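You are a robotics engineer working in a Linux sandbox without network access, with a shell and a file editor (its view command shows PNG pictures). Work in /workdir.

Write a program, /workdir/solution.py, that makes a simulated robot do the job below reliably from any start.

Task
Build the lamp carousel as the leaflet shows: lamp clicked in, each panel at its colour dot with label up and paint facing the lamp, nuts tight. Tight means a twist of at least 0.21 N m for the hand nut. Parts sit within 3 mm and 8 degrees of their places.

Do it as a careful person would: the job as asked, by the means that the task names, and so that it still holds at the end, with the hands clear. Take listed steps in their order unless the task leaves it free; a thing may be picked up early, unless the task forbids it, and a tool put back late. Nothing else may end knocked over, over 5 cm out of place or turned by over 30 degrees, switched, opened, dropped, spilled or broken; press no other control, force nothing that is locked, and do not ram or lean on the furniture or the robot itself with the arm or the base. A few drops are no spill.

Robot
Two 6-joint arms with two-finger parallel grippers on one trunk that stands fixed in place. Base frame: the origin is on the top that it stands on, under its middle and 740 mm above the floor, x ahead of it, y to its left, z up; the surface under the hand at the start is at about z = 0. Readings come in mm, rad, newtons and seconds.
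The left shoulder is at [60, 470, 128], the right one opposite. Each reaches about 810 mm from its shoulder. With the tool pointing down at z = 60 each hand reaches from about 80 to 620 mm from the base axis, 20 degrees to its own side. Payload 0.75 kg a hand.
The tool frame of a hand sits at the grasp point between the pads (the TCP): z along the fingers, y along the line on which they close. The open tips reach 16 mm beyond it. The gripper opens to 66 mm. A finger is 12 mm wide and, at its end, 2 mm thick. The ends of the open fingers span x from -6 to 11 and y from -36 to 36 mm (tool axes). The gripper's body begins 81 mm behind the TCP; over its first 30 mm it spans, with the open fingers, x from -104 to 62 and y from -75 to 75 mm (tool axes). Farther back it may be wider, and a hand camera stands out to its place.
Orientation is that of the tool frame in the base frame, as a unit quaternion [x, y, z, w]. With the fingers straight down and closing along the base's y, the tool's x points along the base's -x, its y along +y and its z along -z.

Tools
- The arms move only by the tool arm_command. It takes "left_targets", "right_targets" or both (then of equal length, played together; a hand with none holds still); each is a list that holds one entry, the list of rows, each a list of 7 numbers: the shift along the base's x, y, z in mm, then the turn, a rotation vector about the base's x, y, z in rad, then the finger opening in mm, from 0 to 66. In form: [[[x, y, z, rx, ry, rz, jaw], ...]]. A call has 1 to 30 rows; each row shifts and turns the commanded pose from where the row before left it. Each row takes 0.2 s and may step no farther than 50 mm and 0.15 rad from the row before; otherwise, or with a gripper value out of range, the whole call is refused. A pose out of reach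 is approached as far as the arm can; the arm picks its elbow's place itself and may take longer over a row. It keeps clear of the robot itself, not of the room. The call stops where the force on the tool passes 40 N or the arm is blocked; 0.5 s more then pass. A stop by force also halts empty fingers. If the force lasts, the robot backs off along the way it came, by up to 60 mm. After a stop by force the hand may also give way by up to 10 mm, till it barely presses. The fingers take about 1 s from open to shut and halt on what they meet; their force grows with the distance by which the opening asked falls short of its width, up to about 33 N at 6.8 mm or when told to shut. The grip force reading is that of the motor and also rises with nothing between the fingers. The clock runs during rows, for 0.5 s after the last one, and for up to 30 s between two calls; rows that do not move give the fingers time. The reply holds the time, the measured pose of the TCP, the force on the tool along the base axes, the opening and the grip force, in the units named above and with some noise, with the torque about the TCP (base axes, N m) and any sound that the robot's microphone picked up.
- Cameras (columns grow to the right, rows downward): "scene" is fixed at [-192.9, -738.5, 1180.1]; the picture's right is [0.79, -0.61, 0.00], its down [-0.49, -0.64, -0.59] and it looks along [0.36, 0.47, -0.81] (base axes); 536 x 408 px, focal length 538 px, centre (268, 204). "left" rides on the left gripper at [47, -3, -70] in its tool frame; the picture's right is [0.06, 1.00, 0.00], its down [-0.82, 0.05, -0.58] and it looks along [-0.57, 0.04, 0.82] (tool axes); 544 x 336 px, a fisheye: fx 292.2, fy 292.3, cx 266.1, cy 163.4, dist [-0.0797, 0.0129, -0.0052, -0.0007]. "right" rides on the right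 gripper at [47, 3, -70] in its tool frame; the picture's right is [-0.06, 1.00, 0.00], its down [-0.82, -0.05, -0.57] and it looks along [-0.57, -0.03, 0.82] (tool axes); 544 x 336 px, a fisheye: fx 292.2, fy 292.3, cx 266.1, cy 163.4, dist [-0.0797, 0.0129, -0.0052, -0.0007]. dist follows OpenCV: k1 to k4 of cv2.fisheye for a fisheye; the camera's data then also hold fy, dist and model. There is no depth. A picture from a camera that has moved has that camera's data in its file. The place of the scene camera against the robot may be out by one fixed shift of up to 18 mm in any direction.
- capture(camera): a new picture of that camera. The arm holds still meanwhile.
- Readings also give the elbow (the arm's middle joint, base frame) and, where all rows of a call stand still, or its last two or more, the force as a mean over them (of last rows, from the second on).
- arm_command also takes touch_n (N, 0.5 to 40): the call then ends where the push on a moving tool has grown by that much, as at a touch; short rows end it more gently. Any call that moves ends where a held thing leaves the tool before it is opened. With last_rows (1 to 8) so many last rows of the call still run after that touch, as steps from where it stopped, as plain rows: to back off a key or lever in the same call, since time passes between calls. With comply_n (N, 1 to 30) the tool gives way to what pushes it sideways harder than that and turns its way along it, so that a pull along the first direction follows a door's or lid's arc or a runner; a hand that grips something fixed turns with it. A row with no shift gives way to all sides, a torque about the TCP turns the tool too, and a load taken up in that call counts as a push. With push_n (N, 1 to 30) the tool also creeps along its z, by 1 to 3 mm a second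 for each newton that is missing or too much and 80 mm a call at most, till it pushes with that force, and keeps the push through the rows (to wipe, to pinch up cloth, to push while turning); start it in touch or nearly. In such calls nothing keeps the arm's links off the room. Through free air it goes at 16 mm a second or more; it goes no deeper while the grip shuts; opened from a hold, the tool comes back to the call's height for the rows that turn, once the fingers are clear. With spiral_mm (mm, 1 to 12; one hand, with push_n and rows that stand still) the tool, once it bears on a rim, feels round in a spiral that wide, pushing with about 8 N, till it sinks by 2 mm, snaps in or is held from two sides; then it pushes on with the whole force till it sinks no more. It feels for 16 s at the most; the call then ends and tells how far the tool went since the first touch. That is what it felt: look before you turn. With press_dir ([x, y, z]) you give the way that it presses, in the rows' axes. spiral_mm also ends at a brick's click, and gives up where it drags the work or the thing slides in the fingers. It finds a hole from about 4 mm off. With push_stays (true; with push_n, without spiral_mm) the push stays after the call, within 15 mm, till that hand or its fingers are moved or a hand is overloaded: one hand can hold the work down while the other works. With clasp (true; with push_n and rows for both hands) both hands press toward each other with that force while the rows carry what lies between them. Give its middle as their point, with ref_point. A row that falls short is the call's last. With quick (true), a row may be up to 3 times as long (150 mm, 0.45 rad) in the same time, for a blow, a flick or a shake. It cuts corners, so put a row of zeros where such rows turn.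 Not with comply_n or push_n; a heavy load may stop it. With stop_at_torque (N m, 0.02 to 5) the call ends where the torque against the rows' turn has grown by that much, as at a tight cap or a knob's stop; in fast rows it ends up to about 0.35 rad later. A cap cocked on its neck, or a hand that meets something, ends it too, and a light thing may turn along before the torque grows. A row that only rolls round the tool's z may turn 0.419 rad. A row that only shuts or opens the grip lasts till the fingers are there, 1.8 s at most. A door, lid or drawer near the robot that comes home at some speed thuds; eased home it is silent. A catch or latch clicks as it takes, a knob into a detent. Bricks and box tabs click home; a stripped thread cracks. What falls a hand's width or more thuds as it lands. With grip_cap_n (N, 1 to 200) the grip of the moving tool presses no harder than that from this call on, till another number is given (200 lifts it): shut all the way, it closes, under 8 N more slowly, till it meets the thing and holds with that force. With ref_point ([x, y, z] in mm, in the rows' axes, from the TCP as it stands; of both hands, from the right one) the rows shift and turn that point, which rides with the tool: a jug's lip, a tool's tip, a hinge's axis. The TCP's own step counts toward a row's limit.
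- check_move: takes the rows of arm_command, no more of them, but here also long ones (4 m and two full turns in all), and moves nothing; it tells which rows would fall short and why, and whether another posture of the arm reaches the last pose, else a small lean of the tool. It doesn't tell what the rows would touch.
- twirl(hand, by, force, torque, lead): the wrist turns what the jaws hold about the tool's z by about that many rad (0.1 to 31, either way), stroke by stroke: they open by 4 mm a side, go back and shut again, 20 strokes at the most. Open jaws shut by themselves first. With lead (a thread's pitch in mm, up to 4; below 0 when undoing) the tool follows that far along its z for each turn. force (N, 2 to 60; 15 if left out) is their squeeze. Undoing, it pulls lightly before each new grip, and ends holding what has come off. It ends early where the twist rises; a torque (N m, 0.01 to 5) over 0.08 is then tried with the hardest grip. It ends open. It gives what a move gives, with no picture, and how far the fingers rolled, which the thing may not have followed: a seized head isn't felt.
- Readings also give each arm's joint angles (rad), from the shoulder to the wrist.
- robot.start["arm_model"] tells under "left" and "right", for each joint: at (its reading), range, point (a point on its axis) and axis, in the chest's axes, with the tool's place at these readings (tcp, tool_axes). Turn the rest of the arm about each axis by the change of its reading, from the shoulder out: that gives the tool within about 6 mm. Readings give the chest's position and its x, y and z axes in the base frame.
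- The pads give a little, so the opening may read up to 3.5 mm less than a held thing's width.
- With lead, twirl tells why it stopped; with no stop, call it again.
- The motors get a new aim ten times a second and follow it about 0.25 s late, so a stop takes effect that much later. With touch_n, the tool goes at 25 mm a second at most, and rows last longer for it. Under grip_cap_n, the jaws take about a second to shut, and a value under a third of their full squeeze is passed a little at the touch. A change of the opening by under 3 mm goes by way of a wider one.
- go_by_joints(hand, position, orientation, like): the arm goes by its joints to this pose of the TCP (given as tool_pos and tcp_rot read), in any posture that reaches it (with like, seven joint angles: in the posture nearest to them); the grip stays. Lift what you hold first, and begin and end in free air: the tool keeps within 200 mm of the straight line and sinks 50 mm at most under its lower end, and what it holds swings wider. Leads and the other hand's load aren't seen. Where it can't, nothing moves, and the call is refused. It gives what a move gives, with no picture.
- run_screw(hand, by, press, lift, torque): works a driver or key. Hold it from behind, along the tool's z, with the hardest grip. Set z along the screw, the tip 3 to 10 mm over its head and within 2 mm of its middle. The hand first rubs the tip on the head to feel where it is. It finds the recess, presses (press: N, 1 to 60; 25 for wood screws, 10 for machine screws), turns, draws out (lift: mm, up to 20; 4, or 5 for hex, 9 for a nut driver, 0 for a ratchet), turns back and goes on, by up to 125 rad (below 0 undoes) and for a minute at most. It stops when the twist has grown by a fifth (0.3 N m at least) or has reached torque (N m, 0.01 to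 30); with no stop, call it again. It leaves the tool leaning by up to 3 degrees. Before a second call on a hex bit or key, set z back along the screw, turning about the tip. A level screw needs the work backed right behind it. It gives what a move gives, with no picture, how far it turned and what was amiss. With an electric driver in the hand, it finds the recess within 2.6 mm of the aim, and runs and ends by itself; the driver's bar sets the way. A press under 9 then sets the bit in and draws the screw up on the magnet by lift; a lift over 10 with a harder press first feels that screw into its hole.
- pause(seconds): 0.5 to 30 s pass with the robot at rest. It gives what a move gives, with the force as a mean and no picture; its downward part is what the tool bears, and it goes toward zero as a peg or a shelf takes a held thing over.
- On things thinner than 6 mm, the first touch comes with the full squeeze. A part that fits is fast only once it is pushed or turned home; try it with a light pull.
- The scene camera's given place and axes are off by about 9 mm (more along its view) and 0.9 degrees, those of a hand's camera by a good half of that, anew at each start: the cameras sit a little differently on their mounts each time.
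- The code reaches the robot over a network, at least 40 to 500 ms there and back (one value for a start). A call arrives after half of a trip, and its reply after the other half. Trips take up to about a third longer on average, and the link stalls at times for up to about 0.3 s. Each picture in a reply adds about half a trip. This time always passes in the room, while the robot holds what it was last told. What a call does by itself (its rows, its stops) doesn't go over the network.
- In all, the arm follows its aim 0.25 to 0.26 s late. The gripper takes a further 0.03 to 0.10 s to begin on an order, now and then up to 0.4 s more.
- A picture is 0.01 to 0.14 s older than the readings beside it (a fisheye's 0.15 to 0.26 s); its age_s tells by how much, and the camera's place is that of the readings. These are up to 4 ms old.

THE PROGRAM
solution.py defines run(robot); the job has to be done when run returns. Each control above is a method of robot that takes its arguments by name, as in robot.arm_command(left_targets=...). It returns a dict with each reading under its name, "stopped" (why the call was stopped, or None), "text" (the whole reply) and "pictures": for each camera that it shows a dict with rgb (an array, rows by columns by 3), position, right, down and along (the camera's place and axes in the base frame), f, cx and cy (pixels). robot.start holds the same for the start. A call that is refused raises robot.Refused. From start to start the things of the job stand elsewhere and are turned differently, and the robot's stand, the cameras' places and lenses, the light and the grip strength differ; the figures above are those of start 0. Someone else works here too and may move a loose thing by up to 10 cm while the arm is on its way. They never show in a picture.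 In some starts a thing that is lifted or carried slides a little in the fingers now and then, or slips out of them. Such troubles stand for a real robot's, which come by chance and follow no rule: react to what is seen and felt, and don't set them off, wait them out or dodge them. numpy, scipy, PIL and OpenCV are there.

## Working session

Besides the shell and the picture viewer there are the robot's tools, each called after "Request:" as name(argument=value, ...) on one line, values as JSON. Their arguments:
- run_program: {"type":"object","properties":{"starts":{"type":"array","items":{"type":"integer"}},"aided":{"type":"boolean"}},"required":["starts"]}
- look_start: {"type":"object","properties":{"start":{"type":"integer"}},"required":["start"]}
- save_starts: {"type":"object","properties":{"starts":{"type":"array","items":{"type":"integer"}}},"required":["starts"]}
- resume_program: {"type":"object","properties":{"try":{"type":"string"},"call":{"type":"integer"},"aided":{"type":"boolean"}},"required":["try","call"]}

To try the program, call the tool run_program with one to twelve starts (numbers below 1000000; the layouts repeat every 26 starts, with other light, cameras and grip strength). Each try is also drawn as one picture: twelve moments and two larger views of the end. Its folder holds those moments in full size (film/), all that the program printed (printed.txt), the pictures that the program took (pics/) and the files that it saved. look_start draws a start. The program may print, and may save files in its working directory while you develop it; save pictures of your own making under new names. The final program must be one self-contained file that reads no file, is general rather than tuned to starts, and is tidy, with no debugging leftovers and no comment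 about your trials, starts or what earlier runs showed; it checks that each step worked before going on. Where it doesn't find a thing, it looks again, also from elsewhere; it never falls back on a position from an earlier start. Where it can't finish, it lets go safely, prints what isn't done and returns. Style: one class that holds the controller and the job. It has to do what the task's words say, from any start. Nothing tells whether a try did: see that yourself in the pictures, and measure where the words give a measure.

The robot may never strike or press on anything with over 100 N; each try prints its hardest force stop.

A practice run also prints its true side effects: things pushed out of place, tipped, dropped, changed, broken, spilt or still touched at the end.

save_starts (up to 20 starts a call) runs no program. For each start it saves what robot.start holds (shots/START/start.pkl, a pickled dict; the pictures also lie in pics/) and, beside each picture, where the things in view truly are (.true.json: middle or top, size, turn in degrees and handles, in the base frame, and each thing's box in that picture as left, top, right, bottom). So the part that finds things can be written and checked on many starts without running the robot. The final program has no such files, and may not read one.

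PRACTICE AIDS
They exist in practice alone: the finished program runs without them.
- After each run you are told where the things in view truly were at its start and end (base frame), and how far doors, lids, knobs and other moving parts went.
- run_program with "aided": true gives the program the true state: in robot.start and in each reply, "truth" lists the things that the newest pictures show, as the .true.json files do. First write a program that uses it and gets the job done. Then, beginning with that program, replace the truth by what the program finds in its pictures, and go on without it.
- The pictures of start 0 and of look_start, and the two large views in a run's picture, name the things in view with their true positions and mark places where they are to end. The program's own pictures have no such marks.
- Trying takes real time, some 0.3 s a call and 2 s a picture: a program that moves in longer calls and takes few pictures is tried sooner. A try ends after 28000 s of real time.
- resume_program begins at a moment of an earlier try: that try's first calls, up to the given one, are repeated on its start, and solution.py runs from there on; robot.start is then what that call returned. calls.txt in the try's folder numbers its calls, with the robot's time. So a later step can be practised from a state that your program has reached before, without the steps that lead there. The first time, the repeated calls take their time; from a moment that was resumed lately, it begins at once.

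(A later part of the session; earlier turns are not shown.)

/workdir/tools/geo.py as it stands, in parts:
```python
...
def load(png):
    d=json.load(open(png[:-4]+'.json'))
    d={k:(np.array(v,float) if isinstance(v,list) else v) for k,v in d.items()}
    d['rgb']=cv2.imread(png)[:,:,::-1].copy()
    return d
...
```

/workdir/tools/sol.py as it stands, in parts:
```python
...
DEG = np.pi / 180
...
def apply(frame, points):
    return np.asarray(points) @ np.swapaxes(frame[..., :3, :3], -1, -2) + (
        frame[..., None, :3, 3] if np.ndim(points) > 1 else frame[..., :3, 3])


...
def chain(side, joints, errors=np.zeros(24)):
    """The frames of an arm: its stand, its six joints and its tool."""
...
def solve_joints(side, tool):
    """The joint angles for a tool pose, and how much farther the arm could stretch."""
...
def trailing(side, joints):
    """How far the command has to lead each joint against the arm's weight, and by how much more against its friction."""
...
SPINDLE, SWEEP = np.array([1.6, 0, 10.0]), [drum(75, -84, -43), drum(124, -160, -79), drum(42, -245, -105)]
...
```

```bash
cd /workdir; grep -n "=== nut" runs/027_start145/dev.txt; n=$(grep -n "=== nut" runs/027_start145/dev.txt | tail -1 | cut -d: -f1); tail -n +$n runs/027_start145/dev.txt | cut -c1-235 | head -150
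```

```text
1143:[633 925s cpu44] === nut right merit 0.005 lean 8 relay [-0.97 -0.26 11.  ]
1167:[651 960s cpu46] === nut left merit 0.009 lean 12 final [ 0.71  0.71 11.  ]
[651 960s cpu46] === nut left merit 0.009 lean 12 final [ 0.71  0.71 11.  ]
[653 970s cpu47] travel r [ 250. -370.  290.] q [ 0.52 -0.46  1.81 -0.04  1.78  0.02] miss [-0.2  1.8  0.1] [-0.1  0.1 -0.3] 
[654 973s cpu47] travel l [162. 116.  65.] q [-1.28  0.08  2.07 -0.    0.8   0.  ] miss [-1.2 -0.3  1.3] [-0.2  0.2  0.2] 
[655 973s cpu47]   l sees nut n60 sh0.99 sur2.1 [ 0.4 -1.2  0.2] [-0.  -0.1 -0.2] sg [1.1 1.1 0.7] [0.2 0.2 0.4]
[656 975s cpu47] slide l [  2.5  -3.2 -21.4] miss [ 0.1 -0.   0.4]
[657 976s cpu47] slide l [  0.7  -3.  -15. ] miss [ 0.4 -0.6  0.1]
[658 977s cpu47] slide l [-0.  -0.8 -6.9] miss [ 0.3 -0.   0.4]
[659 978s cpu47] jaw l 0.0 -> 26.2 33.7
[660 979s cpu47] slide l [ 0.  0. 12.] miss [ 0.2 -1.1  1.3]
[661 979s cpu47]   l sees nut n37 sh1.00 sur0.6 [-0.1 -0.1 -0.2] [ 0.2 -0.5  0.2] sg [1.  1.  1.4] [0.7 0.7 6. ]
[662 984s cpu47] travel l [400.  15. 187.] q [-0.93  0.7   0.65  0.    1.57 -0.04] miss [-0.4  1.2  0.2] [-0.1 -0.   0. ] 
[663 984s cpu47]   l sees base n26 sh0.88 sur3.4 [-1.5  0.6 -0.2] [ 0.   0.1 -0.1] sg [0.9 1.  0.8] [0.2 0.2 0.2]
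[663 984s cpu47]   l sees ring n74 sh0.98 sur5.7 [ 0.4 -0.1 -0. ] [-0.2 -0.1 -0.3] sg [0.5 0.5 0.6] [0.2 0.2 0.2]
[663 984s cpu47]   l sees nut n37 sh0.97 sur0.2 [-0.1 -0.1 -0.2] [ 0.1 -0.1  0. ] sg [0.7 0.7 0.9] [0.6 0.6 0.6]
[664 989s cpu47] travel r [217.  18. 224.] q [ 1.52  0.44  1.13 -0.72  1.48  1.48] miss [ 1.  -0.7  0.3] [-0.1 -0.  -0.3] 
[665 990s cpu47] jaw r 66.0 -> 66.2 0.0
[666 990s cpu47]   r sees base n41 sh0.80 sur1.2 [ 0.1 -0.3  0.7] [ 0.  -0.1  0. ] sg [1.1 1.  0.9] [0.2 0.2 0.2]
[666 990s cpu47]   r sees ring n149 sh0.86 sur2.5 [-0.2  0.7 -0.4] [ 0. -0.  0.] sg [0.4 0.5 0.5] [0.2 0.2 0.2]
[666 990s cpu47]   r sees nut n30 sh0.52 sur0.1 [0.1 0.  0.2] [-0.1  0.1 -0. ] sg [0.7 0.7 0.9] [0.5 0.5 0.5]
[666 990s cpu47]   r sees nut n30 sh0.50 sur0.6 [-0.3 -0.4  1. ] [-1.   0.7  0.4] sg [0.7 0.7 0.9] [0.5 0.5 0.5]
[668 999s cpu48] travel r [ 453. -176.  209.] q [ 0.38  0.48  1.12  0.7   1.65 -1.71] miss [ 0.5  1.  -0.9] [ 0.1  0.2 -0.2] 
[669 999s cpu48]   r sees base n62 sh0.81 sur2.8 [ 0.   0.5 -0.1] [0.1 0.  0.2] sg [1.1 1.  0.9] [0.2 0.2 0.2]
[669 999s cpu48]   r sees ring n144 sh0.91 sur1.3 [-0.1 -0.2  0.2] [-0.1  0.1  0. ] sg [0.6 0.4 0.5] [0.2 0.2 0.2]
[669 999s cpu48]   r sees nut n52 sh0.78 sur2.1 [ 0.  -0.7 -0.3] [-0.2 -0.1  0.2] sg [0.5 0.5 0.5] [0.5 0.5 0.5]
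[670 1000s cpu48] slide l [-2.4  0.6 -7.2] miss [-1.  -0.7 -1.3]
[671 1002s cpu48] slide l [1.  0.7 1.3] miss [-0.4 -0.7  1.7]
[672 1002s cpu48]   l sees base n31 sh0.77 sur0.2 [ 0.  -0.2  0.1] [-0.  0.  0.] sg [0.5 0.5 0.4] [0.1 0.1 0.1]
[672 1002s cpu48]   l sees ring n71 sh0.97 sur3.7 [ 0.2 -0.   0.1] [-0.1 -0.1 -0.1] sg [0.3 0.3 0.4] [0.1 0.1 0.1]
[672 1002s cpu48]   l sees nut n38 sh0.99 sur0.5 [-0.   0.1 -0.1] [ 0.1  0.1 -0.2] sg [0.3 0.3 0.4] [0.4 0.5 0.4]
[673 1002s cpu48]   r sees base n63 sh0.82 sur0.4 [ 0.1  0.1 -0. ] [ 0.  -0.   0.1] sg [0.5 0.4 0.4] [0.1 0.1 0.1]
[673 1002s cpu48]   r sees ring n144 sh0.92 sur0.7 [-0.1 -0.1  0.2] [-0.   0.   0.1] sg [0.3 0.3 0.3] [0.1 0.1 0.1]
[673 1002s cpu48]   r sees nut n54 sh0.79 sur1.5 [ 0.1 -0.4 -0.1] [-0.1  0.   0.1] sg [0.4 0.4 0.4] [0.4 0.4 0.4]
[674 1003s cpu48] slide l [ 0.2  0.5 -3.7] miss [-0.3  0.2  1.7]
[675 1004s cpu48] slide l [ 0.3 -0.2 -1.7] miss [-0.1  0.1  1.3]
[676 1006s cpu48] slide l [ 0.1 -0.1 -7.3] miss [-0.3 -0.5  1.2]
[676 1006s cpu48] lower 0 [-0.54  0.24  1.15  0.21 -0.47  0.57] [4.8, -8.1, 2.5]
[677 1010s cpu48] roll 2.6 T [-0.12, 0.04, 0.06] F [0.5, -1.3, -1.6] w 26.6 lag6 0.011 nut in tool [array([ 0.1,  0.1, 10.8])]
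[678 1011s cpu48] slide l [0. 0. 5.] miss [ 0.   0.1 -4.9]
[678 1011s cpu48] PULL 0.1 [-3.1, 5.2, -8.0]
[680 1017s cpu48] travel r [ 250. -370.  290.] q [ 0.5  -0.46  1.81 -0.04  1.78  0.01] miss [ 0.  -1.5 -0.5] [-0.1 -0.  -0.3] 
[681 1018s cpu48] jaw l 38.0 -> 37.6 0.1
[683 1026s cpu48] roll -4.7 T [0.03, 0.01, -0.05] F [2.0, -1.3, 1.2] w 37.6 lag6 -0.005 nut in tool [array([ 1.3,  0.2, 16.4])]
[684 1026s cpu48]   l sees base n50 sh0.55 sur5.4 [ 1.7 -0.1 -0.4] [ 0.1 -0.2  0.2] sg [0.9 0.9 0.8] [0.2 0.2 0.2]
[684 1026s cpu48]   l sees base n50 sh0.56 sur0.7 [ 3.7 -1.3  0. ] [ 0.  -0.  -0.5] sg [0.9 0.9 0.8] [0.2 0.2 0.2]
[684 1026s cpu48]   l sees nut n60 sh0.98 sur4.5 [-0.5  0.8  0.6] [-0.1 -0.2 -0.8] sg [0.5 0.5 0.6] [ 0.3  0.3 10.3]
[685 1027s cpu48] slide l [ 0.7 -0.7 -5.1] miss [-0.  -0.  -3.8]
[686 1028s cpu48] slide l [0.  0.  3.7] miss [ 0.6 -0.3 -0.5]
[687 1029s cpu48] jaw l 0.0 -> 27.8 17.0
[689 1036s cpu48] roll 4.3 T [0.0, 0.09, 0.06] F [-1.5, 1.6, 0.2] w 26.9 lag6 0.012 nut in tool [array([ 1.4,  0.1, 13.3])]
[690 1038s cpu48] jaw l 38.0 -> 38.1 0.1
[692 1045s cpu48] roll -4.3 T [0.04, 0.05, -0.06] F [2.8, -3.2, 1.9] w 38.1 lag6 -0.009 nut in tool [array([0.5, 2.3, 9. ])]
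[693 1045s cpu48]   l sees base n53 sh0.52 sur7.5 [ 2.1 -0.8  0.2] [-0.1 -0.2  0.2] sg [0.9 0.9 0.8] [0.2 0.2 0.2]
[693 1045s cpu49]   l sees base n53 sh0.57 sur1.2 [ 2.9  0.3 -0.3] [-0.   0.   2.3] sg [0.9 0.9 0.8] [0.2 0.2 0.2]
[693 1045s cpu49]   l sees nut n60 sh0.90 sur3.1 [ 0.2  0.8 -0.1] [-0.3  0.1  1.1] sg [0.5 0.5 0.7] [0.3 0.3 8.6]
[694 1046s cpu49] slide l [-2.7  1.2  1.8] miss [ 0.9 -1.6 -2.1]
[695 1047s cpu49] slide l [-0.9  1.6  2.1] miss [-0.1 -0.1 -0.2]
[696 1049s cpu49] jaw l 0.0 -> 28.1 18.1
[698 1056s cpu49] roll 4.3 T [-0.03, -0.02, 0.06] F [-3.2, 4.1, -0.1] w 27.3 lag6 0.014 nut in tool [array([ 1.3, -0.2, 11.9])]
[699 1058s cpu49] jaw l 38.0 -> 37.9 0.1
[701 1065s cpu49] roll -4.29 T [-0.01, 0.03, -0.06] F [3.1, -3.9, 0.5] w 37.9 lag6 -0.008 nut in tool [array([ 0.9, -1. ,  9.8])]
[702 1065s cpu49]   l sees base n50 sh0.59 sur12.2 [ 1.9 -2.1 -0.2] [-0.2 -0.2 -0.3] sg [0.9 0.9 0.8] [0.2 0.2 0.2]
[702 1065s cpu49]   l sees base n50 sh0.63 sur0.6 [ 3.  -1.8 -0. ] [ 0.  -0.  -0.1] sg [0.9 0.9 0.8] [0.2 0.2 0.2]
[702 1065s cpu49]   l sees nut n60 sh0.96 sur27.1 [ 0.  -2.2  1.5] [0.7 0.1 6.9] sg [0.5 0.5 0.6] [0.3 0.3 8.6]
[703 1066s cpu49] slide l [-0.1 -0.3  2.9] miss [ 0.2  0.  -2.6]
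[704 1068s cpu49] slide l [-0.2 -0.   2.6] miss [ 0.2  0.3 -1.2]
[705 1069s cpu49] jaw l 0.0 -> 28.0 18.9
[706 1075s cpu49] roll 4.3 T [-0.07, 0.01, 0.05] F [0.7, -2.0, 0.8] w 27.2 lag6 0.01 nut in tool [array([-1. ,  0.7, 10.6])]
[707 1076s cpu49] jaw l 38.0 -> 38.2 0.0
[708 1083s cpu49] roll -4.3 T [0.08, 0.01, -0.02] F [3.4, -5.2, 2.1] w 38.2 lag6 -0.01 nut in tool [array([-0.5,  2. , 14.7])]
[709 1083s cpu49]   l sees base n52 sh0.71 sur9.6 [ 0.2  1.  -1.2] [0.1 0.  0.8] sg [1.2 1.2 0.8] [0.2 0.2 0.3]
[709 1083s cpu49]   l sees nut n60 sh0.89 sur3.2 [0.  0.7 0.2] [-0.2  0.1  4.5] sg [0.5 0.5 0.6] [0.3 0.3 8.6]
[710 1084s cpu49] slide l [ 0.4  2.3 -4.6] miss [ 0.1 -0.3 -1.3]
[711 1086s cpu49] jaw l 0.0 -> 28.3 17.8
[713 1093s cpu49] roll 4.3 T [-0.08, 0.05, 0.08] F [3.2, -4.2, 0.0] w 27.4 lag6 0.013 nut in tool [array([-0.9,  0.7,  9. ])]
[714 1094s cpu49] jaw l 38.0 -> 38.5 0.1
[716 1102s cpu49] roll -4.3 T [0.06, 0.01, -0.04] F [4.8, -7.0, 1.5] w 38.5 lag6 -0.01 nut in tool [array([ 2.1,  0.3, 10.1])]
[717 1102s cpu49]   l sees base n46 sh0.67 sur2.3 [-0.1 -0.1 -0.7] [ 0.1 -0.   0.2] sg [1.  1.1 0.8] [0.2 0.2 0.2]
[717 1102s cpu49]   l sees base n46 sh0.67 sur1.1 [-0.1 -0.1 -0.6] [ 0.1 -0.1  0.2] sg [1.  1.1 0.8] [0.2 0.2 0.2]
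[717 1102s cpu49]   l sees nut n60 sh0.90 sur3.9 [ 0.7 -0.2  0.4] [-0.   0.2  6.4] sg [0.4 0.4 0.6] [0.3 0.3 8.6]
[718 1103s cpu49] jaw l 0.0 -> 27.8 19.0
[719 1110s cpu49] roll 4.3 T [-0.03, 0.07, 0.08] F [-0.7, -0.2, 1.9] w 27.5 lag6 0.006 nut in tool [array([ 1.5,  0.5, 12.1])]
[720 1110s cpu49] jaw l 38.0 -> 38.5 0.1
[722 1118s cpu49] roll -4.31 T [0.03, -0.03, -0.05] F [1.8, -4.1, 0.7] w 38.5 lag6 -0.013 nut in tool [array([ 1.8,  0.7, 12.2])]
[723 1118s cpu49]   l sees base n46 sh0.65 sur2.9 [ 0.2 -0.4 -0.4] [ 0.  -0.   0.3] sg [1.  1.  0.8] [0.2 0.2 0.2]
[723 1118s cpu49]   l sees base n46 sh0.65 sur0.6 [ 0.4 -0.1 -0.5] [ 0.  -0.   0.5] sg [1.  1.  0.8] [0.2 0.2 0.2]
[723 1118s cpu49]   l sees nut n60 sh0.89 sur2.5 [-0.3 -0.4  0.4] [ 0.2 -0.1  5.4] sg [0.4 0.4 0.6] [0.3 0.3 8.6]
[724 1119s cpu49] jaw l 0.0 -> 28.3 18.9
[726 1126s cpu49] roll 4.3 T [-0.06, 0.01, 0.08] F [0.5, -2.6, 0.0] w 27.2 lag6 0.008 nut in tool [array([-0.6,  0.4, 12.9])]
[727 1127s cpu49] jaw l 38.0 -> 38.2 0.0
[729 1135s cpu49] roll -4.3 T [-0.05, -0.03, -0.03] F [-1.8, 2.2, -0.4] w 38.2 lag6 -0.006 nut in tool [array([ 1. ,  1.3, 17.5])]
[730 1135s cpu49]   l sees base n45 sh0.65 sur8.6 [-2.  -2.  -0.6] [-0.1  0.1 -0.1] sg [1.  1.  0.8] [0.2 0.2 0.2]
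[730 1135s cpu49]   l sees base n45 sh0.65 sur0.7 [-0.4 -3.5 -0.1] [-0.  -0.  -1.3] sg [1.  1.  0.8] [0.2 0.2 0.2]
[730 1135s cpu49]   l sees nut n60 sh0.79 sur1.7 [-0.1  0.4  0.2] [-0.1  0.   6.5] sg [0.4 0.4 0.6] [0.3 0.3 8.6]
[731 1136s cpu49] slide l [-0.3  0.7 -6.6] miss [ 0.4 -0.5  2.4]
[732 1137s cpu49] slide l [-0.4  0.5 -2.4] miss [-0.3  0.7 -0.5]
[733 1138s cpu49] jaw l 0.0 -> 28.0 19.5
[734 1145s cpu49] roll 4.3 T [-0.09, 0.05, 0.08] F [-4.5, 4.7, -0.6] w 27.3 lag6 0.011 nut in tool [array([ 3.2,  3.6, 11.8])]
[735 1146s cpu49] jaw l 38.0 -> 38.4 0.0
[736 1152s cpu49] roll -4.3 T [-0.01, 0.02, -0.06] F [-1.8, 2.2, -1.8] w 38.4 lag6 -0.008 nut in tool [array([ 3.2, -1.9, 13.3])]
[737 1152s cpu49]   l sees base n44 sh0.60 sur4.0 [ 1.  -1.6 -0. ] [-0.1 -0.1 -0.1] sg [0.9 1.  0.8] [0.2 0.2 0.2]
[737 1152s cpu49]   l sees base n44 sh0.62 sur0.2 [ 0.5 -0.2 -0. ] [ 0.  -0.   1.1] sg [0.9 1.  0.8] [0.2 0.2 0.2]
[737 1152s cpu49]   l sees nut n60 sh0.17 sur5.0 [-0.3 -0.1 -0.3] [  0.1  -0.1 -17.5] sg [0.4 0.4 0.7] [0.3 0.3 8.6]
[738 1154s cpu49] slide l [ 0.4 -3.7 -1.7] miss [ 0.2  0.2 -1.2]
[739 1155s cpu49] jaw l 0.0 -> 27.3 19.7
[740 1162s cpu49] roll 4.3 T [0.1, 0.1, 0.03] F [-1.2, 2.8, -0.5] w 27.3 lag6 0.008 nut in tool [array([-1.3,  3.8,  7.6])]
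[741 1163s cpu49] jaw l 38.0 -> 38.3 0.0
[742 1167s cpu49] roll -2.49 T [0.05, 0.01, -0.01] F [-0.5, 2.8, -0.3] w 38.3 lag6 -0.009 nut in tool [array([  1. , -17.1,  10. ])]
[743 1167s cpu49]   l sees left n104 sh0.80 sur12.8 [-0.3 -0.  -0.1] [0. 0. 0.] sg [0.1 0.1 0.1] [0.1 0.1 0.1]
[743 1167s cpu49]   l sees base n32 sh0.00 sur0.0 [-0. -0.  0.] [0. 0. 0.] sg [0.9 1.  0.8] [0.2 0.2 0.2]
[743 1167s cpu49]   l sees base n32 sh0.55 sur22.5 [20.5 -7.9  0.8] [-0.  -0.1 -4.9] sg [0.9 1.  0.8] [0.2 0.2 0.2]
[743 1167s cpu49]   l sees nut n46 sh0.24 sur0.4 [-0.2 -0.1  0.2] [-0.   0.  -6.9] sg [0.8 0.8 0.9] [ 0.3  0.3 12.2]
[743 1167s cpu49]   l sees nut n46 sh0.21 sur2.5 [ 1.5  7.6 -0. ] [-0. -0.  5.] sg [6.9 5.1 0.9] [ 0.3  0.3 12.5]
[743 1167s cpu49] MISHAP the nut isn't where it was
[744 1168s cpu49] slide l [-4.6  5.3 34.3] miss [-1.1 -1.5  5.8]
[745 1173s cpu50] travel l [230. 430. 330.] q [-0.44 -0.49  1.7   0.17  2.    1.17] miss [-0.4 -0.5 -0.5] [-0.1 -0.2 -0.3] 
[746 1174s cpu50] jaw l 66.0 -> 65.7 0.1
[748 1178s cpu50] travel l [120. 300. 330.] q [-1.16 -0.46  1.67 -0.07  2.   -0.86] miss [-0.7 -1.1 -0.4] [-0.1 -0.   0. ] 
[750 1181s cpu50] travel l [300. 180. 330.] q [-0.88  0.16  1.02  0.    1.97  0.32] miss [ 1.5 -0.1 -1.5] [-0.1 -0.   0.1] 
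[752 1186s cpu50] travel l [330. 260. 330.] q [-0.77 -0.02  1.26  0.18  1.86  1.87] miss [-0.2 -0.2 -0.5] [ 0.1  0.3 -0.3] 
[754 1191s cpu50] travel l [250. 370. 290.] q [-0.51 -0.43  1.78  0.    1.79 -0.03] miss [-0.1 -0.8  0. ] [0.  0.1 0.3] 
[755 1195s cpu50] travel r [ 230. -430.  330.] q [ 0.44 -0.52  1.72 -0.22  2.   -1.19] miss [ 1.1  0.7 -0.1] [-0.1  0.   0.3] 
[757 1198s cpu50] travel r [ 120. -300.  330.] q [ 1.2  -0.49  1.7   0.03  1.98  0.89] miss [ 0.1 -0.   1. ] [ 0.1 -0.   0.2] 
[759 1202s cpu50] travel r [ 300. -180.  330.] q [ 0.9   0.13  1.06 -0.04  1.94 -0.31] miss [-0.5  0.4  0.4] [-0.1  0.3  0.2] 
[761 1206s cpu50] travel r [ 330. -260.  330.] q [ 0.78 -0.05  1.3  -0.22  1.83 -1.88] miss [ 0.3  0.6 -0.8] [0.2 0.2 0. ] 
[763 1212s cpu50] travel r [ 250. -370.  290.] q [ 0.51 -0.47  1.81 -0.04  1.78  0.02] miss [ 0.2 -0.  -0.6] [-0.1 -0.4  0.1] 
[763 1212s cpu50]   l sees base n117 sh0.76 sur11.7 [-0.5 12.4  1.8] [ 0.1 -0.1 -6.6] sg [5.2 5.4 1.7] [0.2 0.2 2.9]
[763 1212s cpu50]   l sees base n44 sh0.77 sur0.8 [ 0.6 -1.5  0.1] [ 0.  -0.  -0.3] sg [2.3 2.3 1.5] [0.2 0.2 0.3]
[763 1212s cpu50]   l sees base n103 sh0.79 sur4.5 [1.1 2.9 0.6] [ 0.1 -0.1  0.6] sg [1.8 2.  1. ] [0.2 0.2 0.3]
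[763 1212s cpu50]   l sees base n79 sh0.78 sur4.6 [1.5 2.6 1.9] [ 0.2 -0.2  0.2] sg [1.5 1.7 1.2] [0.2 0.2 0.2]
[763 1212s cpu50]   r sees base n130 sh0.83 sur5.5 [ 3.   1.5 -0.7] [ 0.1 -0.1  0. ] sg [1.5 1.9 1.4] [0.2 0.2 0.2]
[763 1212s cpu50]   r sees base n98 sh0.79 sur2.0 [ 1.7 -0.5 -0.5] [ 0.  -0.1  0.1] sg [1.5 1.6 1.2] [0.2 0.2 0.2]
[763 1212s cpu50]   r sees base n114 sh0.88 sur1.2 [ 1.3  0.1 -0.3] [ 0.  -0.1  0.1] sg [1.4 1.4 0.8] [0.2 0.2 0.2]
[763 1212s cpu50]   r sees base n123 sh0.78 sur1.1 [ 1.1  0.5 -0.1] [ 0.  -0.1 -0.1] sg [1.3 1.4 0.9] [0.2 0.2 0.2]
[763 1212s cpu50] confirm base YYYYYYYY
[763 1212s cpu50]   l no view of lamp rack
[763 1212s cpu50]   l no view of lamp rack
[763 1212s cpu50]   l sees lamp rack n51 sh1.00 sur2.5 [-1.6  0.9 -0.7] [ 0.1 -0.  -0.4] sg [2.2 1.6 1.8] [0.2 0.2 0.3]
[763 1212s cpu50]   l no view of lamp rack
[763 1212s cpu50]   r sees lamp rack n103 sh1.00 sur5.5 [-1.2 -1.4 -0.4] [-0.   0.1 -0.5] sg [1.5 1.5 0.8] [0.2 0.2 0.3]
[763 1212s cpu50]   r sees lamp rack n68 sh1.00 sur2.1 [-1.4  1.5 -0.9] [0.1 0.1 0. ] sg [1.5 1.6 1. ] [0.2 0.2 0.2]
[763 1212s cpu50]   r no view of lamp rack
[763 1212s cpu50]   r sees lamp rack n76 sh1.00 sur1.3 [-0.4  0.1  0. ] [-0.   0.  -0.2] sg [1.4 1.4 0.8] [0.2 0.2 0.2]
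[763 1212s cpu50] confirm lamp rack ..Y.YY.Y
[763 1212s cpu50]   l sees panel rack n127 sh0.99 sur1.2 [-0.6 -1.1 -0.7] [-0.1  0.1 -0. ] sg [1.5 1.3 1. ] [0.2 0.2 0.2]
[763 1212s cpu50]   l sees panel rack n119 sh0.99 sur1.6 [ 1.  -1.1 -0.7] [-0.1 -0.1 -0. ] sg [1.3 1.4 0.9] [0.2 0.2 0.2]
[763 1212s cpu50]   l sees panel rack n59 sh0.97 sur0.6 [-0.6 -0.7 -0.1] [-0.1  0.1 -0.1] sg [1.3 1.3 0.8] [0.2 0.2 0.2]
[763 1212s cpu50]   l sees panel rack n126 sh0.98 sur1.7 [-1.3  0.4 -0.3] [ 0.1  0.2 -0.1] sg [1.2 1.2 0.8] [0.2 0.2 0.2]
[763 1212s cpu50]   r sees panel rack n36 sh1.00 sur0.2 [ 1.   0.3 -0.4] [ 0.  -0.   0.1] sg [2.3 1.3 2.1] [0.2 0.2 0.2]
[763 1212s cpu50]   r no view of panel rack
[763 1212s cpu50]   r sees panel rack n90 sh0.97 sur0.1 [ 0.4  0.3 -0.3] [ 0. -0.  0.] sg [1.7 1.3 1.4] [0.2 0.2 0.2]
```

View /workdir/runs/027_start145/film.png

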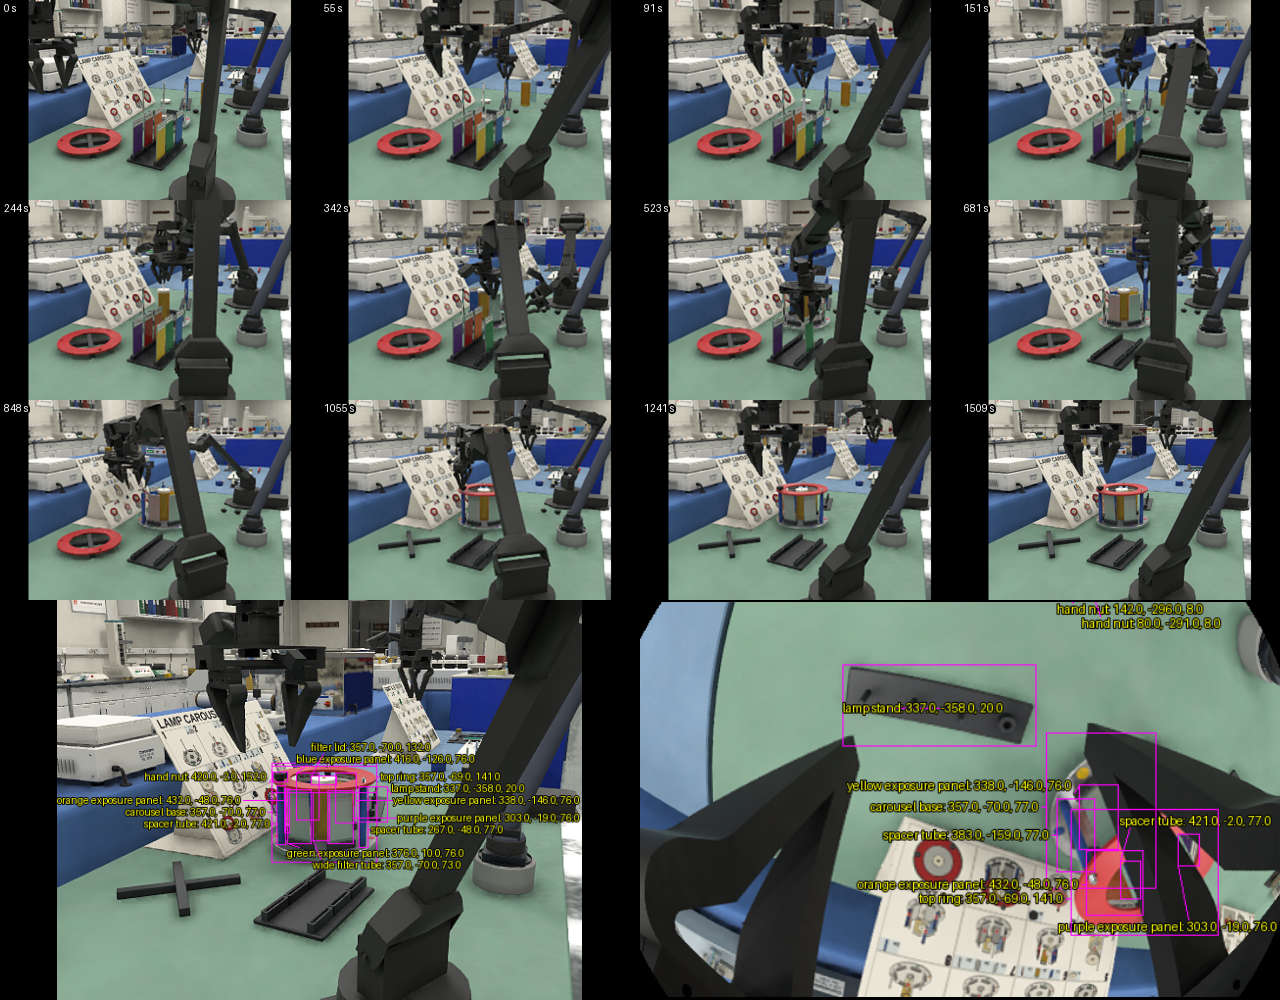

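```bash
cd /workdir; cat > tmp/a.py <<'EOF'
import sys,pickle; sys.path.insert(0,'tools')
from sol import *
fr=pickle.load(open('runs/027_start145/fr.pkl','rb')); log={n:(name,k,r) for n,name,k,r in pickle.load(open('runs/027_start145/log.pkl','rb'))}
np.set_printoptions(precision=3,linewidth=250)
for n,side,j0,aims,j1,free,instep,held,lag in fr:
    if 676<=n<=744:
        c=chain(side,aims[-1])[-1]; m=chain(side,j1)[-1]
        print(n,'rows',len(aims)-1,'jaw',log[n][1][side+'_targets'][0][0][6],'aim-j',((aims[-1]-j1-trailing(side,j1)[0])*1000).round(),'cmd',apply(c,SPINDLE).round(1),'meas',apply(m,SPINDLE).round(1),'str',solve_joints(side,c)[1].round(1),'q6',j1[5].round(2),'lean',(np.arccos(-m[2,2])/DEG).round(1), log[n][2][side+'_contact_force'])
print(trailing('left',j1))
print(log[742][2]['text'])
EOF
python3 tmp/a.py; python3 tools/mont.py 2>&1 | tail -3; cat tools/mont.py
```

```text
676 rows 3 jaw 0.0 aim-j [  7. -14.  14.  -1.  -4.   4.] cmd [404.9  12.6 182.1] meas [402.7   9.5 161.1] str 20.0 q6 -0.05 lean 11.1 [4.8, -8.1, 2.5]
677 rows 19 jaw 0.0 aim-j [ 5. -2. -5.  4.  6. 11.] cmd [407.8  10.4 180.4] meas [404.4   8.4 160.1] str 20.5 q6 2.54 lean 11.3 [0.5, -1.3, -1.6]
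678 rows 3 jaw 0.0 aim-j [ -5.   3. -13.  -0.   4.  -3.] cmd [403.5   5.2 180.3] meas [404.5   8.5 160.2] str 19.1 q6 2.55 lean 11.1 [-3.1, 5.2, -8.0]
679 rows 1 jaw 0.0 aim-j [ 8. -8. -1. -3.  4.  9.] cmd [407.4  10.9 182.8] meas [404.5   8.5 160.2] str 20.0 q6 2.55 lean 11.1 [3.6, -6.2, -0.6]
680 rows 21 jaw 66.0 aim-j [ 9. -7.  9. -1. -0. 10.] cmd [ 248.1 -373.4  283.4] meas [ 250.3 -374.   280.4] str 186.2 q6 0.01 lean 2.2 [1.4, -0.3, 1.8]
681 rows 1 jaw 38.0 aim-j [  6.   1. -21.  -1.  15.   5.] cmd [407.4  10.9 182.8] meas [404.3   9.8 159.6] str 20.0 q6 2.55 lean 11.1 [2.9, -3.8, 1.2]
682 rows 30 jaw 38.0 aim-j [ 4.  2.  3.  1. -2. -7.] cmd [404.8  10.2 182.5] meas [402.4   9.4 166.6] str 20.0 q6 -1.71 lean 11.5 [0.2, -0.1, 0.1]
683 rows 3 jaw 38.0 aim-j [ 4.  2.  2.  0. -2. -5.] cmd [405.3   9.9 182.7] meas [402.9   9.2 167. ] str 20.0 q6 -2.14 lean 11.5 [2.0, -1.3, 1.2]
685 rows 3 jaw 38.0 aim-j [ 4. -2. -1.  2.  5. -1.] cmd [405.6  10.1 177.2] meas [403.6   8.5 158.3] str 22.4 q6 -2.14 lean 11.5 [4.0, -4.7, 1.6]
686 rows 3 jaw 38.0 aim-j [  4.  11. -12.   0.   7.  -1.] cmd [407.    8.2 176.7] meas [404.3   8.2 161.5] str 20.5 q6 -2.14 lean 11.7 [-1.8, 2.8, -2.0]
687 rows 1 jaw 0.0 aim-j [ 5.  9. -4.  2. -5.  0.] cmd [407.    8.2 176.7] meas [402.7   8.6 162.8] str 20.5 q6 -2.14 lean 11.4 [-1.9, 1.9, 0.2]
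688 rows 30 jaw 0.0 aim-j [ 2.  5. -2.  4. -5. 12.] cmd [406.4   9.  179.8] meas [403.4   9.8 164. ] str 21.0 q6 2.0 lean 11.5 [-2.5, 2.8, -2.5]
689 rows 1 jaw 0.0 aim-j [ 2.  5. -2.  2. -5. 12.] cmd [406.4   8.8 179.8] meas [403.6   9.6 164.1] str 21.0 q6 2.14 lean 11.6 [-1.5, 1.6, 0.2]
690 rows 1 jaw 38.0 aim-j [ 3.  6. -3.  1. -3.  2.] cmd [406.4   8.8 179.8] meas [403.7   9.6 164.2] str 21.0 q6 2.15 lean 11.6 [-2.6, 3.2, -2.6]
691 rows 30 jaw 38.0 aim-j [  4.   4.  -4.   0.  -1. -10.] cmd [407.    8.2 175.7] meas [404.1   8.4 159. ] str 20.7 q6 -1.99 lean 11.3 [-2.6, 3.6, -1.3]
692 rows 1 jaw 38.0 aim-j [ 4.  4. -4. -1.  9. -9.] cmd [407.2   8.1 175.8] meas [405.7   6.9 159.3] str 20.7 q6 -2.14 lean 11.8 [2.8, -3.2, 1.9]
694 rows 3 jaw 38.0 aim-j [-4.  1. -9. -1. 10. -8.] cmd [401.5   5.2 178.5] meas [403.4   6.8 158.8] str 20.5 q6 -2.15 lean 11.5 [-0.1, 0.4, -1.3]
695 rows 3 jaw 38.0 aim-j [  7.  -1. -12.  -5.   9.   5.] cmd [405.1   9.4 182.5] meas [402.4   8.3 160.7] str 19.8 q6 -2.15 lean 11.2 [-1.1, 1.7, -1.6]
696 rows 1 jaw 0.0 aim-j [ 6. -8.  5. -3. -4.  5.] cmd [405.1   9.4 182.5] meas [402.5   8.1 161.5] str 19.8 q6 -2.15 lean 10.9 [-2.5, 3.1, -2.7]
697 rows 30 jaw 0.0 aim-j [  0.  -2.   7.   1. -11.  12.] cmd [405.1   8.  178.5] meas [403.7   9.3 161.5] str 19.7 q6 2.0 lean 10.8 [-1.4, 2.5, 0.1]
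698 rows 1 jaw 0.0 aim-j [  1.  -2.   7.  -0. -11.  14.] cmd [405.2   7.8 178.6] meas [403.7   9.2 161.5] str 19.7 q6 2.14 lean 10.8 [-3.2, 4.1, -0.1]
699 rows 1 jaw 38.0 aim-j [  0.  -2.   8.  -1. -13.  10.] cmd [405.2   7.8 178.6] meas [403.8   9.6 161.5] str 19.7 q6 2.14 lean 10.7 [-0.6, 2.7, -0.7]
700 rows 30 jaw 38.0 aim-j [ 4. -5. -2.  1.  4. -9.] cmd [405.    9.4 181.6] meas [402.9   7.9 160.7] str 20.0 q6 -1.99 lean 11.2 [4.4, -6.6, 0.6]
701 rows 1 jaw 38.0 aim-j [ 4. -4. -9.  1.  4. -8.] cmd [405.2   9.3 181.7] meas [402.4   8.8 158.6] str 20.0 q6 -2.13 lean 10.8 [3.1, -3.9, 0.5]
703 rows 3 jaw 38.0 aim-j [-6. -3. -9.  2.  2. -6.] cmd [401.1   5.5 181.3] meas [402.5   8.5 159. ] str 19.7 q6 -2.14 lean 10.8 [1.1, -0.8, -0.2]
704 rows 3 jaw 38.0 aim-j [ -6.  -2. -11.   2.   4.  -6.] cmd [400.9   5.6 183.1] meas [402.5   8.7 160.4] str 19.0 q6 -2.14 lean 10.8 [-2.6, 1.9, -0.8]
705 rows 1 jaw 0.0 aim-j [ -6.  -1. -13.   2.   7.  -4.] cmd [400.9   5.6 183.1] meas [402.7   8.6 160.6] str 19.0 q6 -2.15 lean 10.9 [0.8, -0.6, 0.0]
706 rows 30 jaw 0.0 aim-j [ 0.  3. -3.  4. 11. 10.] cmd [405.   10.7 177.1] meas [404.7   9.6 160.5] str 20.3 q6 2.14 lean 11.1 [0.7, -2.0, 0.8]
707 rows 1 jaw 38.0 aim-j [-0.  3. -3.  2.  3.  0.] cmd [405.   10.7 177.1] meas [404.1  11.1 160.2] str 20.3 q6 2.15 lean 10.7 [-1.4, 1.2, -1.4]
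708 rows 30 jaw 38.0 aim-j [ -3.  -0.  -4.  -1.   7. -10.] cmd [401.    5.5 182.2] meas [402.6   6.6 163.3] str 19.3 q6 -2.14 lean 11.5 [3.4, -5.2, 2.1]
710 rows 3 jaw 38.0 aim-j [  6. -10.  -2.  -3.   8.   7.] cmd [404.6  11.1 180.8] meas [402.9   8.8 157.4] str 22.1 q6 -2.15 lean 11.2 [4.6, -7.0, 1.7]
711 rows 1 jaw 0.0 aim-j [  6. -10.   1.  -3.   6.   9.] cmd [404.6  11.1 180.8] meas [402.9   8.8 157.8] str 22.1 q6 -2.15 lean 11.1 [0.6, -0.9, -2.5]
712 rows 30 jaw 0.0 aim-j [-1.  1. -1.  2.  9. 11.] cmd [404.6  10.2 174.3] meas [405.2  10.  157.2] str 22.1 q6 2.01 lean 11.3 [2.5, -4.0, 0.1]
713 rows 1 jaw 0.0 aim-j [-2.  2. -3.  3. 11. 13.] cmd [404.6  10.  174.3] meas [405.3   9.6 157.3] str 22.2 q6 2.15 lean 11.4 [3.2, -4.2, 0.0]
714 rows 1 jaw 38.0 aim-j [-1.  1. -1.  1. 10. 12.] cmd [404.6  10.  174.3] meas [405.6   9.8 157.3] str 22.2 q6 2.15 lean 11.4 [0.8, 2.2, -0.9]
715 rows 30 jaw 38.0 aim-j [  3.  -6.  -3.   1.   3. -12.] cmd [404.5  11.  179.8] meas [402.4  10.2 157.7] str 22.3 q6 -1.98 lean 11.0 [1.1, -2.2, -0.7]
716 rows 1 jaw 38.0 aim-j [  3.  -8.  -2.   1.   6. -10.] cmd [404.7  10.9 179.9] meas [403.2   9.3 157.3] str 22.3 q6 -2.13 lean 11.1 [4.8, -7.0, 1.5]
718 rows 1 jaw 0.0 aim-j [ 1. -7.  1. -1. -2. -7.] cmd [404.7  10.9 179.9] meas [403.7  11.2 158.7] str 22.3 q6 -2.13 lean 10.9 [3.1, -3.1, -0.2]
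719 rows 30 jaw 0.0 aim-j [ 6.  3. -1.  3.  0.  6.] cmd [406.7  11.4 175.6] meas [402.6  10.  159.3] str 22.4 q6 2.16 lean 11.1 [-0.7, -0.2, 1.9]
720 rows 1 jaw 38.0 aim-j [3. 2. 0. 2. 0. 4.] cmd [406.7  11.4 175.6] meas [404.2  10.8 159.5] str 22.4 q6 2.16 lean 11.2 [-0.4, -0.4, 0.5]
721 rows 30 jaw 38.0 aim-j [ 4. -3. -1. -1.  6. -8.] cmd [404.6  10.9 178.9] meas [403.3   9.5 159.2] str 22.5 q6 -2.0 lean 11.4 [3.3, -5.2, 1.7]
722 rows 1 jaw 38.0 aim-j [  4.  -4.  -3.  -1.   7. -13.] cmd [404.8  10.8 179. ] meas [403.3   9.5 158.5] str 22.5 q6 -2.13 lean 11.4 [1.8, -4.1, 0.7]
724 rows 1 jaw 0.0 aim-j [ 4. -3. -4. -0.  5. -3.] cmd [404.8  10.8 179. ] meas [402.9   9.8 158.5] str 22.5 q6 -2.14 lean 11.3 [-0.9, -1.1, 1.2]
725 rows 30 jaw 0.0 aim-j [-0.  1.  4.  5.  4. 13.] cmd [405.1  11.5 174.9] meas [404.5  10.5 159.3] str 23.0 q6 2.0 lean 11.5 [3.1, -5.4, 4.2]
726 rows 1 jaw 0.0 aim-j [ 1.  3. -1.  2.  8.  8.] cmd [405.1  11.2 175. ] meas [404.6  10.3 159.5] str 23.0 q6 2.15 lean 11.6 [0.5, -2.6, 0.0]
727 rows 1 jaw 38.0 aim-j [ 1.  4. -2.  2.  7.  2.] cmd [405.1  11.2 175. ] meas [404.4  10.8 159.4] str 23.0 q6 2.15 lean 11.5 [2.5, -3.7, 2.0]
728 rows 30 jaw 38.0 aim-j [ 4.  1.  9. -1. -4. -9.] cmd [404.8  10.7 178.1] meas [402.7   9.6 163.8] str 22.6 q6 -2.0 lean 11.7 [1.0, -1.3, 0.5]
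729 rows 1 jaw 38.0 aim-j [ 4.  1.  6.  0. -2. -6.] cmd [405.   10.6 178.2] meas [402.8   9.5 163. ] str 22.6 q6 -2.14 lean 11.6 [-1.8, 2.2, -0.4]
731 rows 3 jaw 38.0 aim-j [  5. -16.  25.  -1. -13.   1.] cmd [403.9  12.9 177.6] meas [402.5  10.5 158.9] str 25.1 q6 -2.15 lean 11.1 [3.4, -5.1, 1.4]
732 rows 3 jaw 38.0 aim-j [  5. -15.  10.  -1.  -5.   2.] cmd [403.5  13.2 178.8] meas [401.8  11.6 155.9] str 25.0 q6 -2.15 lean 10.8 [4.7, -6.8, 1.8]
733 rows 1 jaw 0.0 aim-j [  1. -10.   0.   1.  10.   3.] cmd [403.5  13.2 178.8] meas [403.6  11.5 156.3] str 25.0 q6 -2.15 lean 11.4 [5.1, -7.0, 0.0]
734 rows 30 jaw 0.0 aim-j [  6.   1.   4.   4. -10.  11.] cmd [405.6  13.8 172.5] meas [400.8  13.4 156.4] str 25.1 q6 2.14 lean 10.5 [-4.5, 4.7, -0.6]
735 rows 1 jaw 38.0 aim-j [ 6.  0. -1.  0.  7.  6.] cmd [405.6  13.8 172.5] meas [403.1  11.7 155.3] str 25.1 q6 2.15 lean 11.2 [1.9, -3.9, 1.1]
736 rows 30 jaw 38.0 aim-j [ 5. -7.  3. -2. -4. -8.] cmd [403.7  13.  178. ] meas [401.3  12.4 157.2] str 25.1 q6 -2.14 lean 10.9 [-1.8, 2.2, -1.8]
738 rows 3 jaw 38.0 aim-j [-6. -2.  9.  2. -3. -8.] cmd [399.5   7.3 170.1] meas [401.8   9.2 154.5] str 26.7 q6 -2.15 lean 11.6 [0.1, -2.5, 0.5]
739 rows 1 jaw 0.0 aim-j [-2. -4.  4. -1. -2. -5.] cmd [399.5   7.3 170.1] meas [400.2   8.9 151.6] str 26.7 q6 -2.15 lean 11.3 [-1.2, 1.6, -0.7]
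740 rows 30 jaw 0.0 aim-j [-7.  0.  3. -0. -7.  8.] cmd [403.4   8.9 168.4] meas [405.5  13.1 151.9] str 26.5 q6 2.14 lean 11.2 [-1.2, 2.8, -0.5]
741 rows 1 jaw 38.0 aim-j [-6. -1.  5. -2. -3.  1.] cmd [403.4   8.9 168.4] meas [405.6  12.  152. ] str 26.5 q6 2.14 lean 11.4 [1.3, -1.3, 0.2]
742 rows 18 jaw 38.0 aim-j [-28.  10. -13. -13.  -1.  -9.] cmd [399.    9.4 168.7] meas [411.6  23.9 152.8] str 26.8 q6 -0.34 lean 11.2 [-0.5, 2.8, -0.3]
744 rows 4 jaw 38.0 aim-j [-0. -5. 12. -4. -9. -4.] cmd [397.   20.3 209.3] meas [397.8  20.5 193.2] str 17.2 q6 -0.34 lean 11.3 [-2.7, 3.2, -2.1]
(array([ 0.   , -0.006, -0.01 , -0.   , -0.   , -0.   ]), array([0.005, 0.007, 0.008, 0.001, 0.001, 0.005]))
time_s: 1167.0
left_tool_pos: [411.6, 24.5, 162.9]
left_tcp_rot: [0.279, 0.955, -0.05, 0.084]
left_contact_force: [-0.5, 2.8, -0.3]
left_torque: [0.05, 0.01, -0.01]
left_width: 38.3
left_gripper_force: 0.1
left_joint angles: [0.909, 0.658, 0.0, 0.812, -0.017, 1.478, 0.339]
left_elbow: [200.2, 285.9, 329.3]
right_tool_pos: [248.9, -373.7, 289.1]
right_tcp_rot: [-0.24, 0.971, -0.018, 0.012]
right_contact_force: [0.0, 0.9, -0.5]
right_torque: [-0.02, 0.02, -0.02]
right_width: 66.2
right_gripper_force: 0.1
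right_joint angles: [0.51, -0.471, 0.0, 1.819, -0.04, 1.78, 0.014]
right_elbow: [-13.5, -509.2, 423.9]
left joints allow a turn about the tool's z of: [3.316, -2.618]
chest position: [0.1, 0.0, 128.1]
chest axes: [[1.0, 0.0, 0.0], [0.0, 1.0, 0.0], [0.0, 0.0, 1.0]]
    out=sys.argv[1]; cols=int(sys.argv[2]); scale=float(sys.argv[3]); rot=sys.argv[4]=='1'
        ~~~~~~~~^^^
IndexError: list index out of range
import sys,cv2,numpy as np
def mont(files,out,cols=3,scale=1.0,rot=False,labels=None):
    ims=[cv2.imread(f) if isinstance(f,str) else f for f in files]
    if rot: ims=[cv2.rotate(i,cv2.ROTATE_180) for i in ims]
    ims=[cv2.resize(i,None,fx=scale,fy=scale,interpolation=cv2.INTER_CUBIC if scale>1 else cv2.INTER_AREA) for i in ims]
    h=max(i.shape[0] for i in ims); w=max(i.shape[1] for i in ims)
    rows=(len(ims)+cols-1)//cols
    M=np.zeros((rows*h,cols*w,3),np.uint8)
    for k,i in enumerate(ims):
        r,c=divmod(k,cols); M[r*h:r*h+i.shape[0],c*w:c*w+i.shape[1]]=i
        lab=labels[k] if labels else (files[k][-28:] if isinstance(files[k],str) else str(k))
        cv2.putText(M,lab,(c*w+4,r*h+14),cv2.FONT_HERSHEY_SIMPLEX,0.45,(0,0,0),3)
        cv2.putText(M,lab,(c*w+4,r*h+14),cv2.FONT_HERSHEY_SIMPLEX,0.45,(0,255,255),1)
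    cv2.imwrite(out,M)
if __name__=='__main__':
    out=sys.argv[1]; cols=int(sys.argv[2]); scale=float(sys.argv[3]); rot=sys.argv[4]=='1'
    mont(sys.argv[5:],out,cols,scale,rot)
```

```bash
cd /workdir; python3 tools/mont.py tmp/m.png 2 0.6 0 runs/027_start145/ov/{0723,0730,0737,0743}.jpg; grep -h "=== nut.*final" runs/02[567]_*/dev.txt | awk '{print $10}' | sort -n | uniq -c; grep "=== nut.*final" runs/02[567]_*/dev.txt | awk '$10>=8' | cut -c1-100
```

```text
     51 0
     30 4
      5 8
      2 12
runs/025_start118/dev.txt:[587 975s cpu151] === nut right merit 0.073 lean 8 final [-0.5  -0.87 11. 
runs/025_start119/dev.txt:[598 1105s cpu155] === nut left merit 0.009 lean 12 final [ 0.26  0.97 11.
runs/025_start120/dev.txt:[631 1307s cpu177] === nut left merit 0.047 lean 8 final [-0.26  0.97 11. 
runs/025_start124/dev.txt:[565 1034s cpu199] === nut left merit 0.048 lean 8 final [ 0.26  0.97 11. 
runs/026_start129/dev.txt:[859 1636s cpu151] === nut right merit 0.037 lean 8 final [-0. -1. 11.]
runs/027_start144/dev.txt:[572 936s cpu41] === nut right merit 0.076 lean 8 final [-0.26 -0.97 11.  
runs/027_start145/dev.txt:[651 960s cpu46] === nut left merit 0.009 lean 12 final [ 0.71  0.71 11.  
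```

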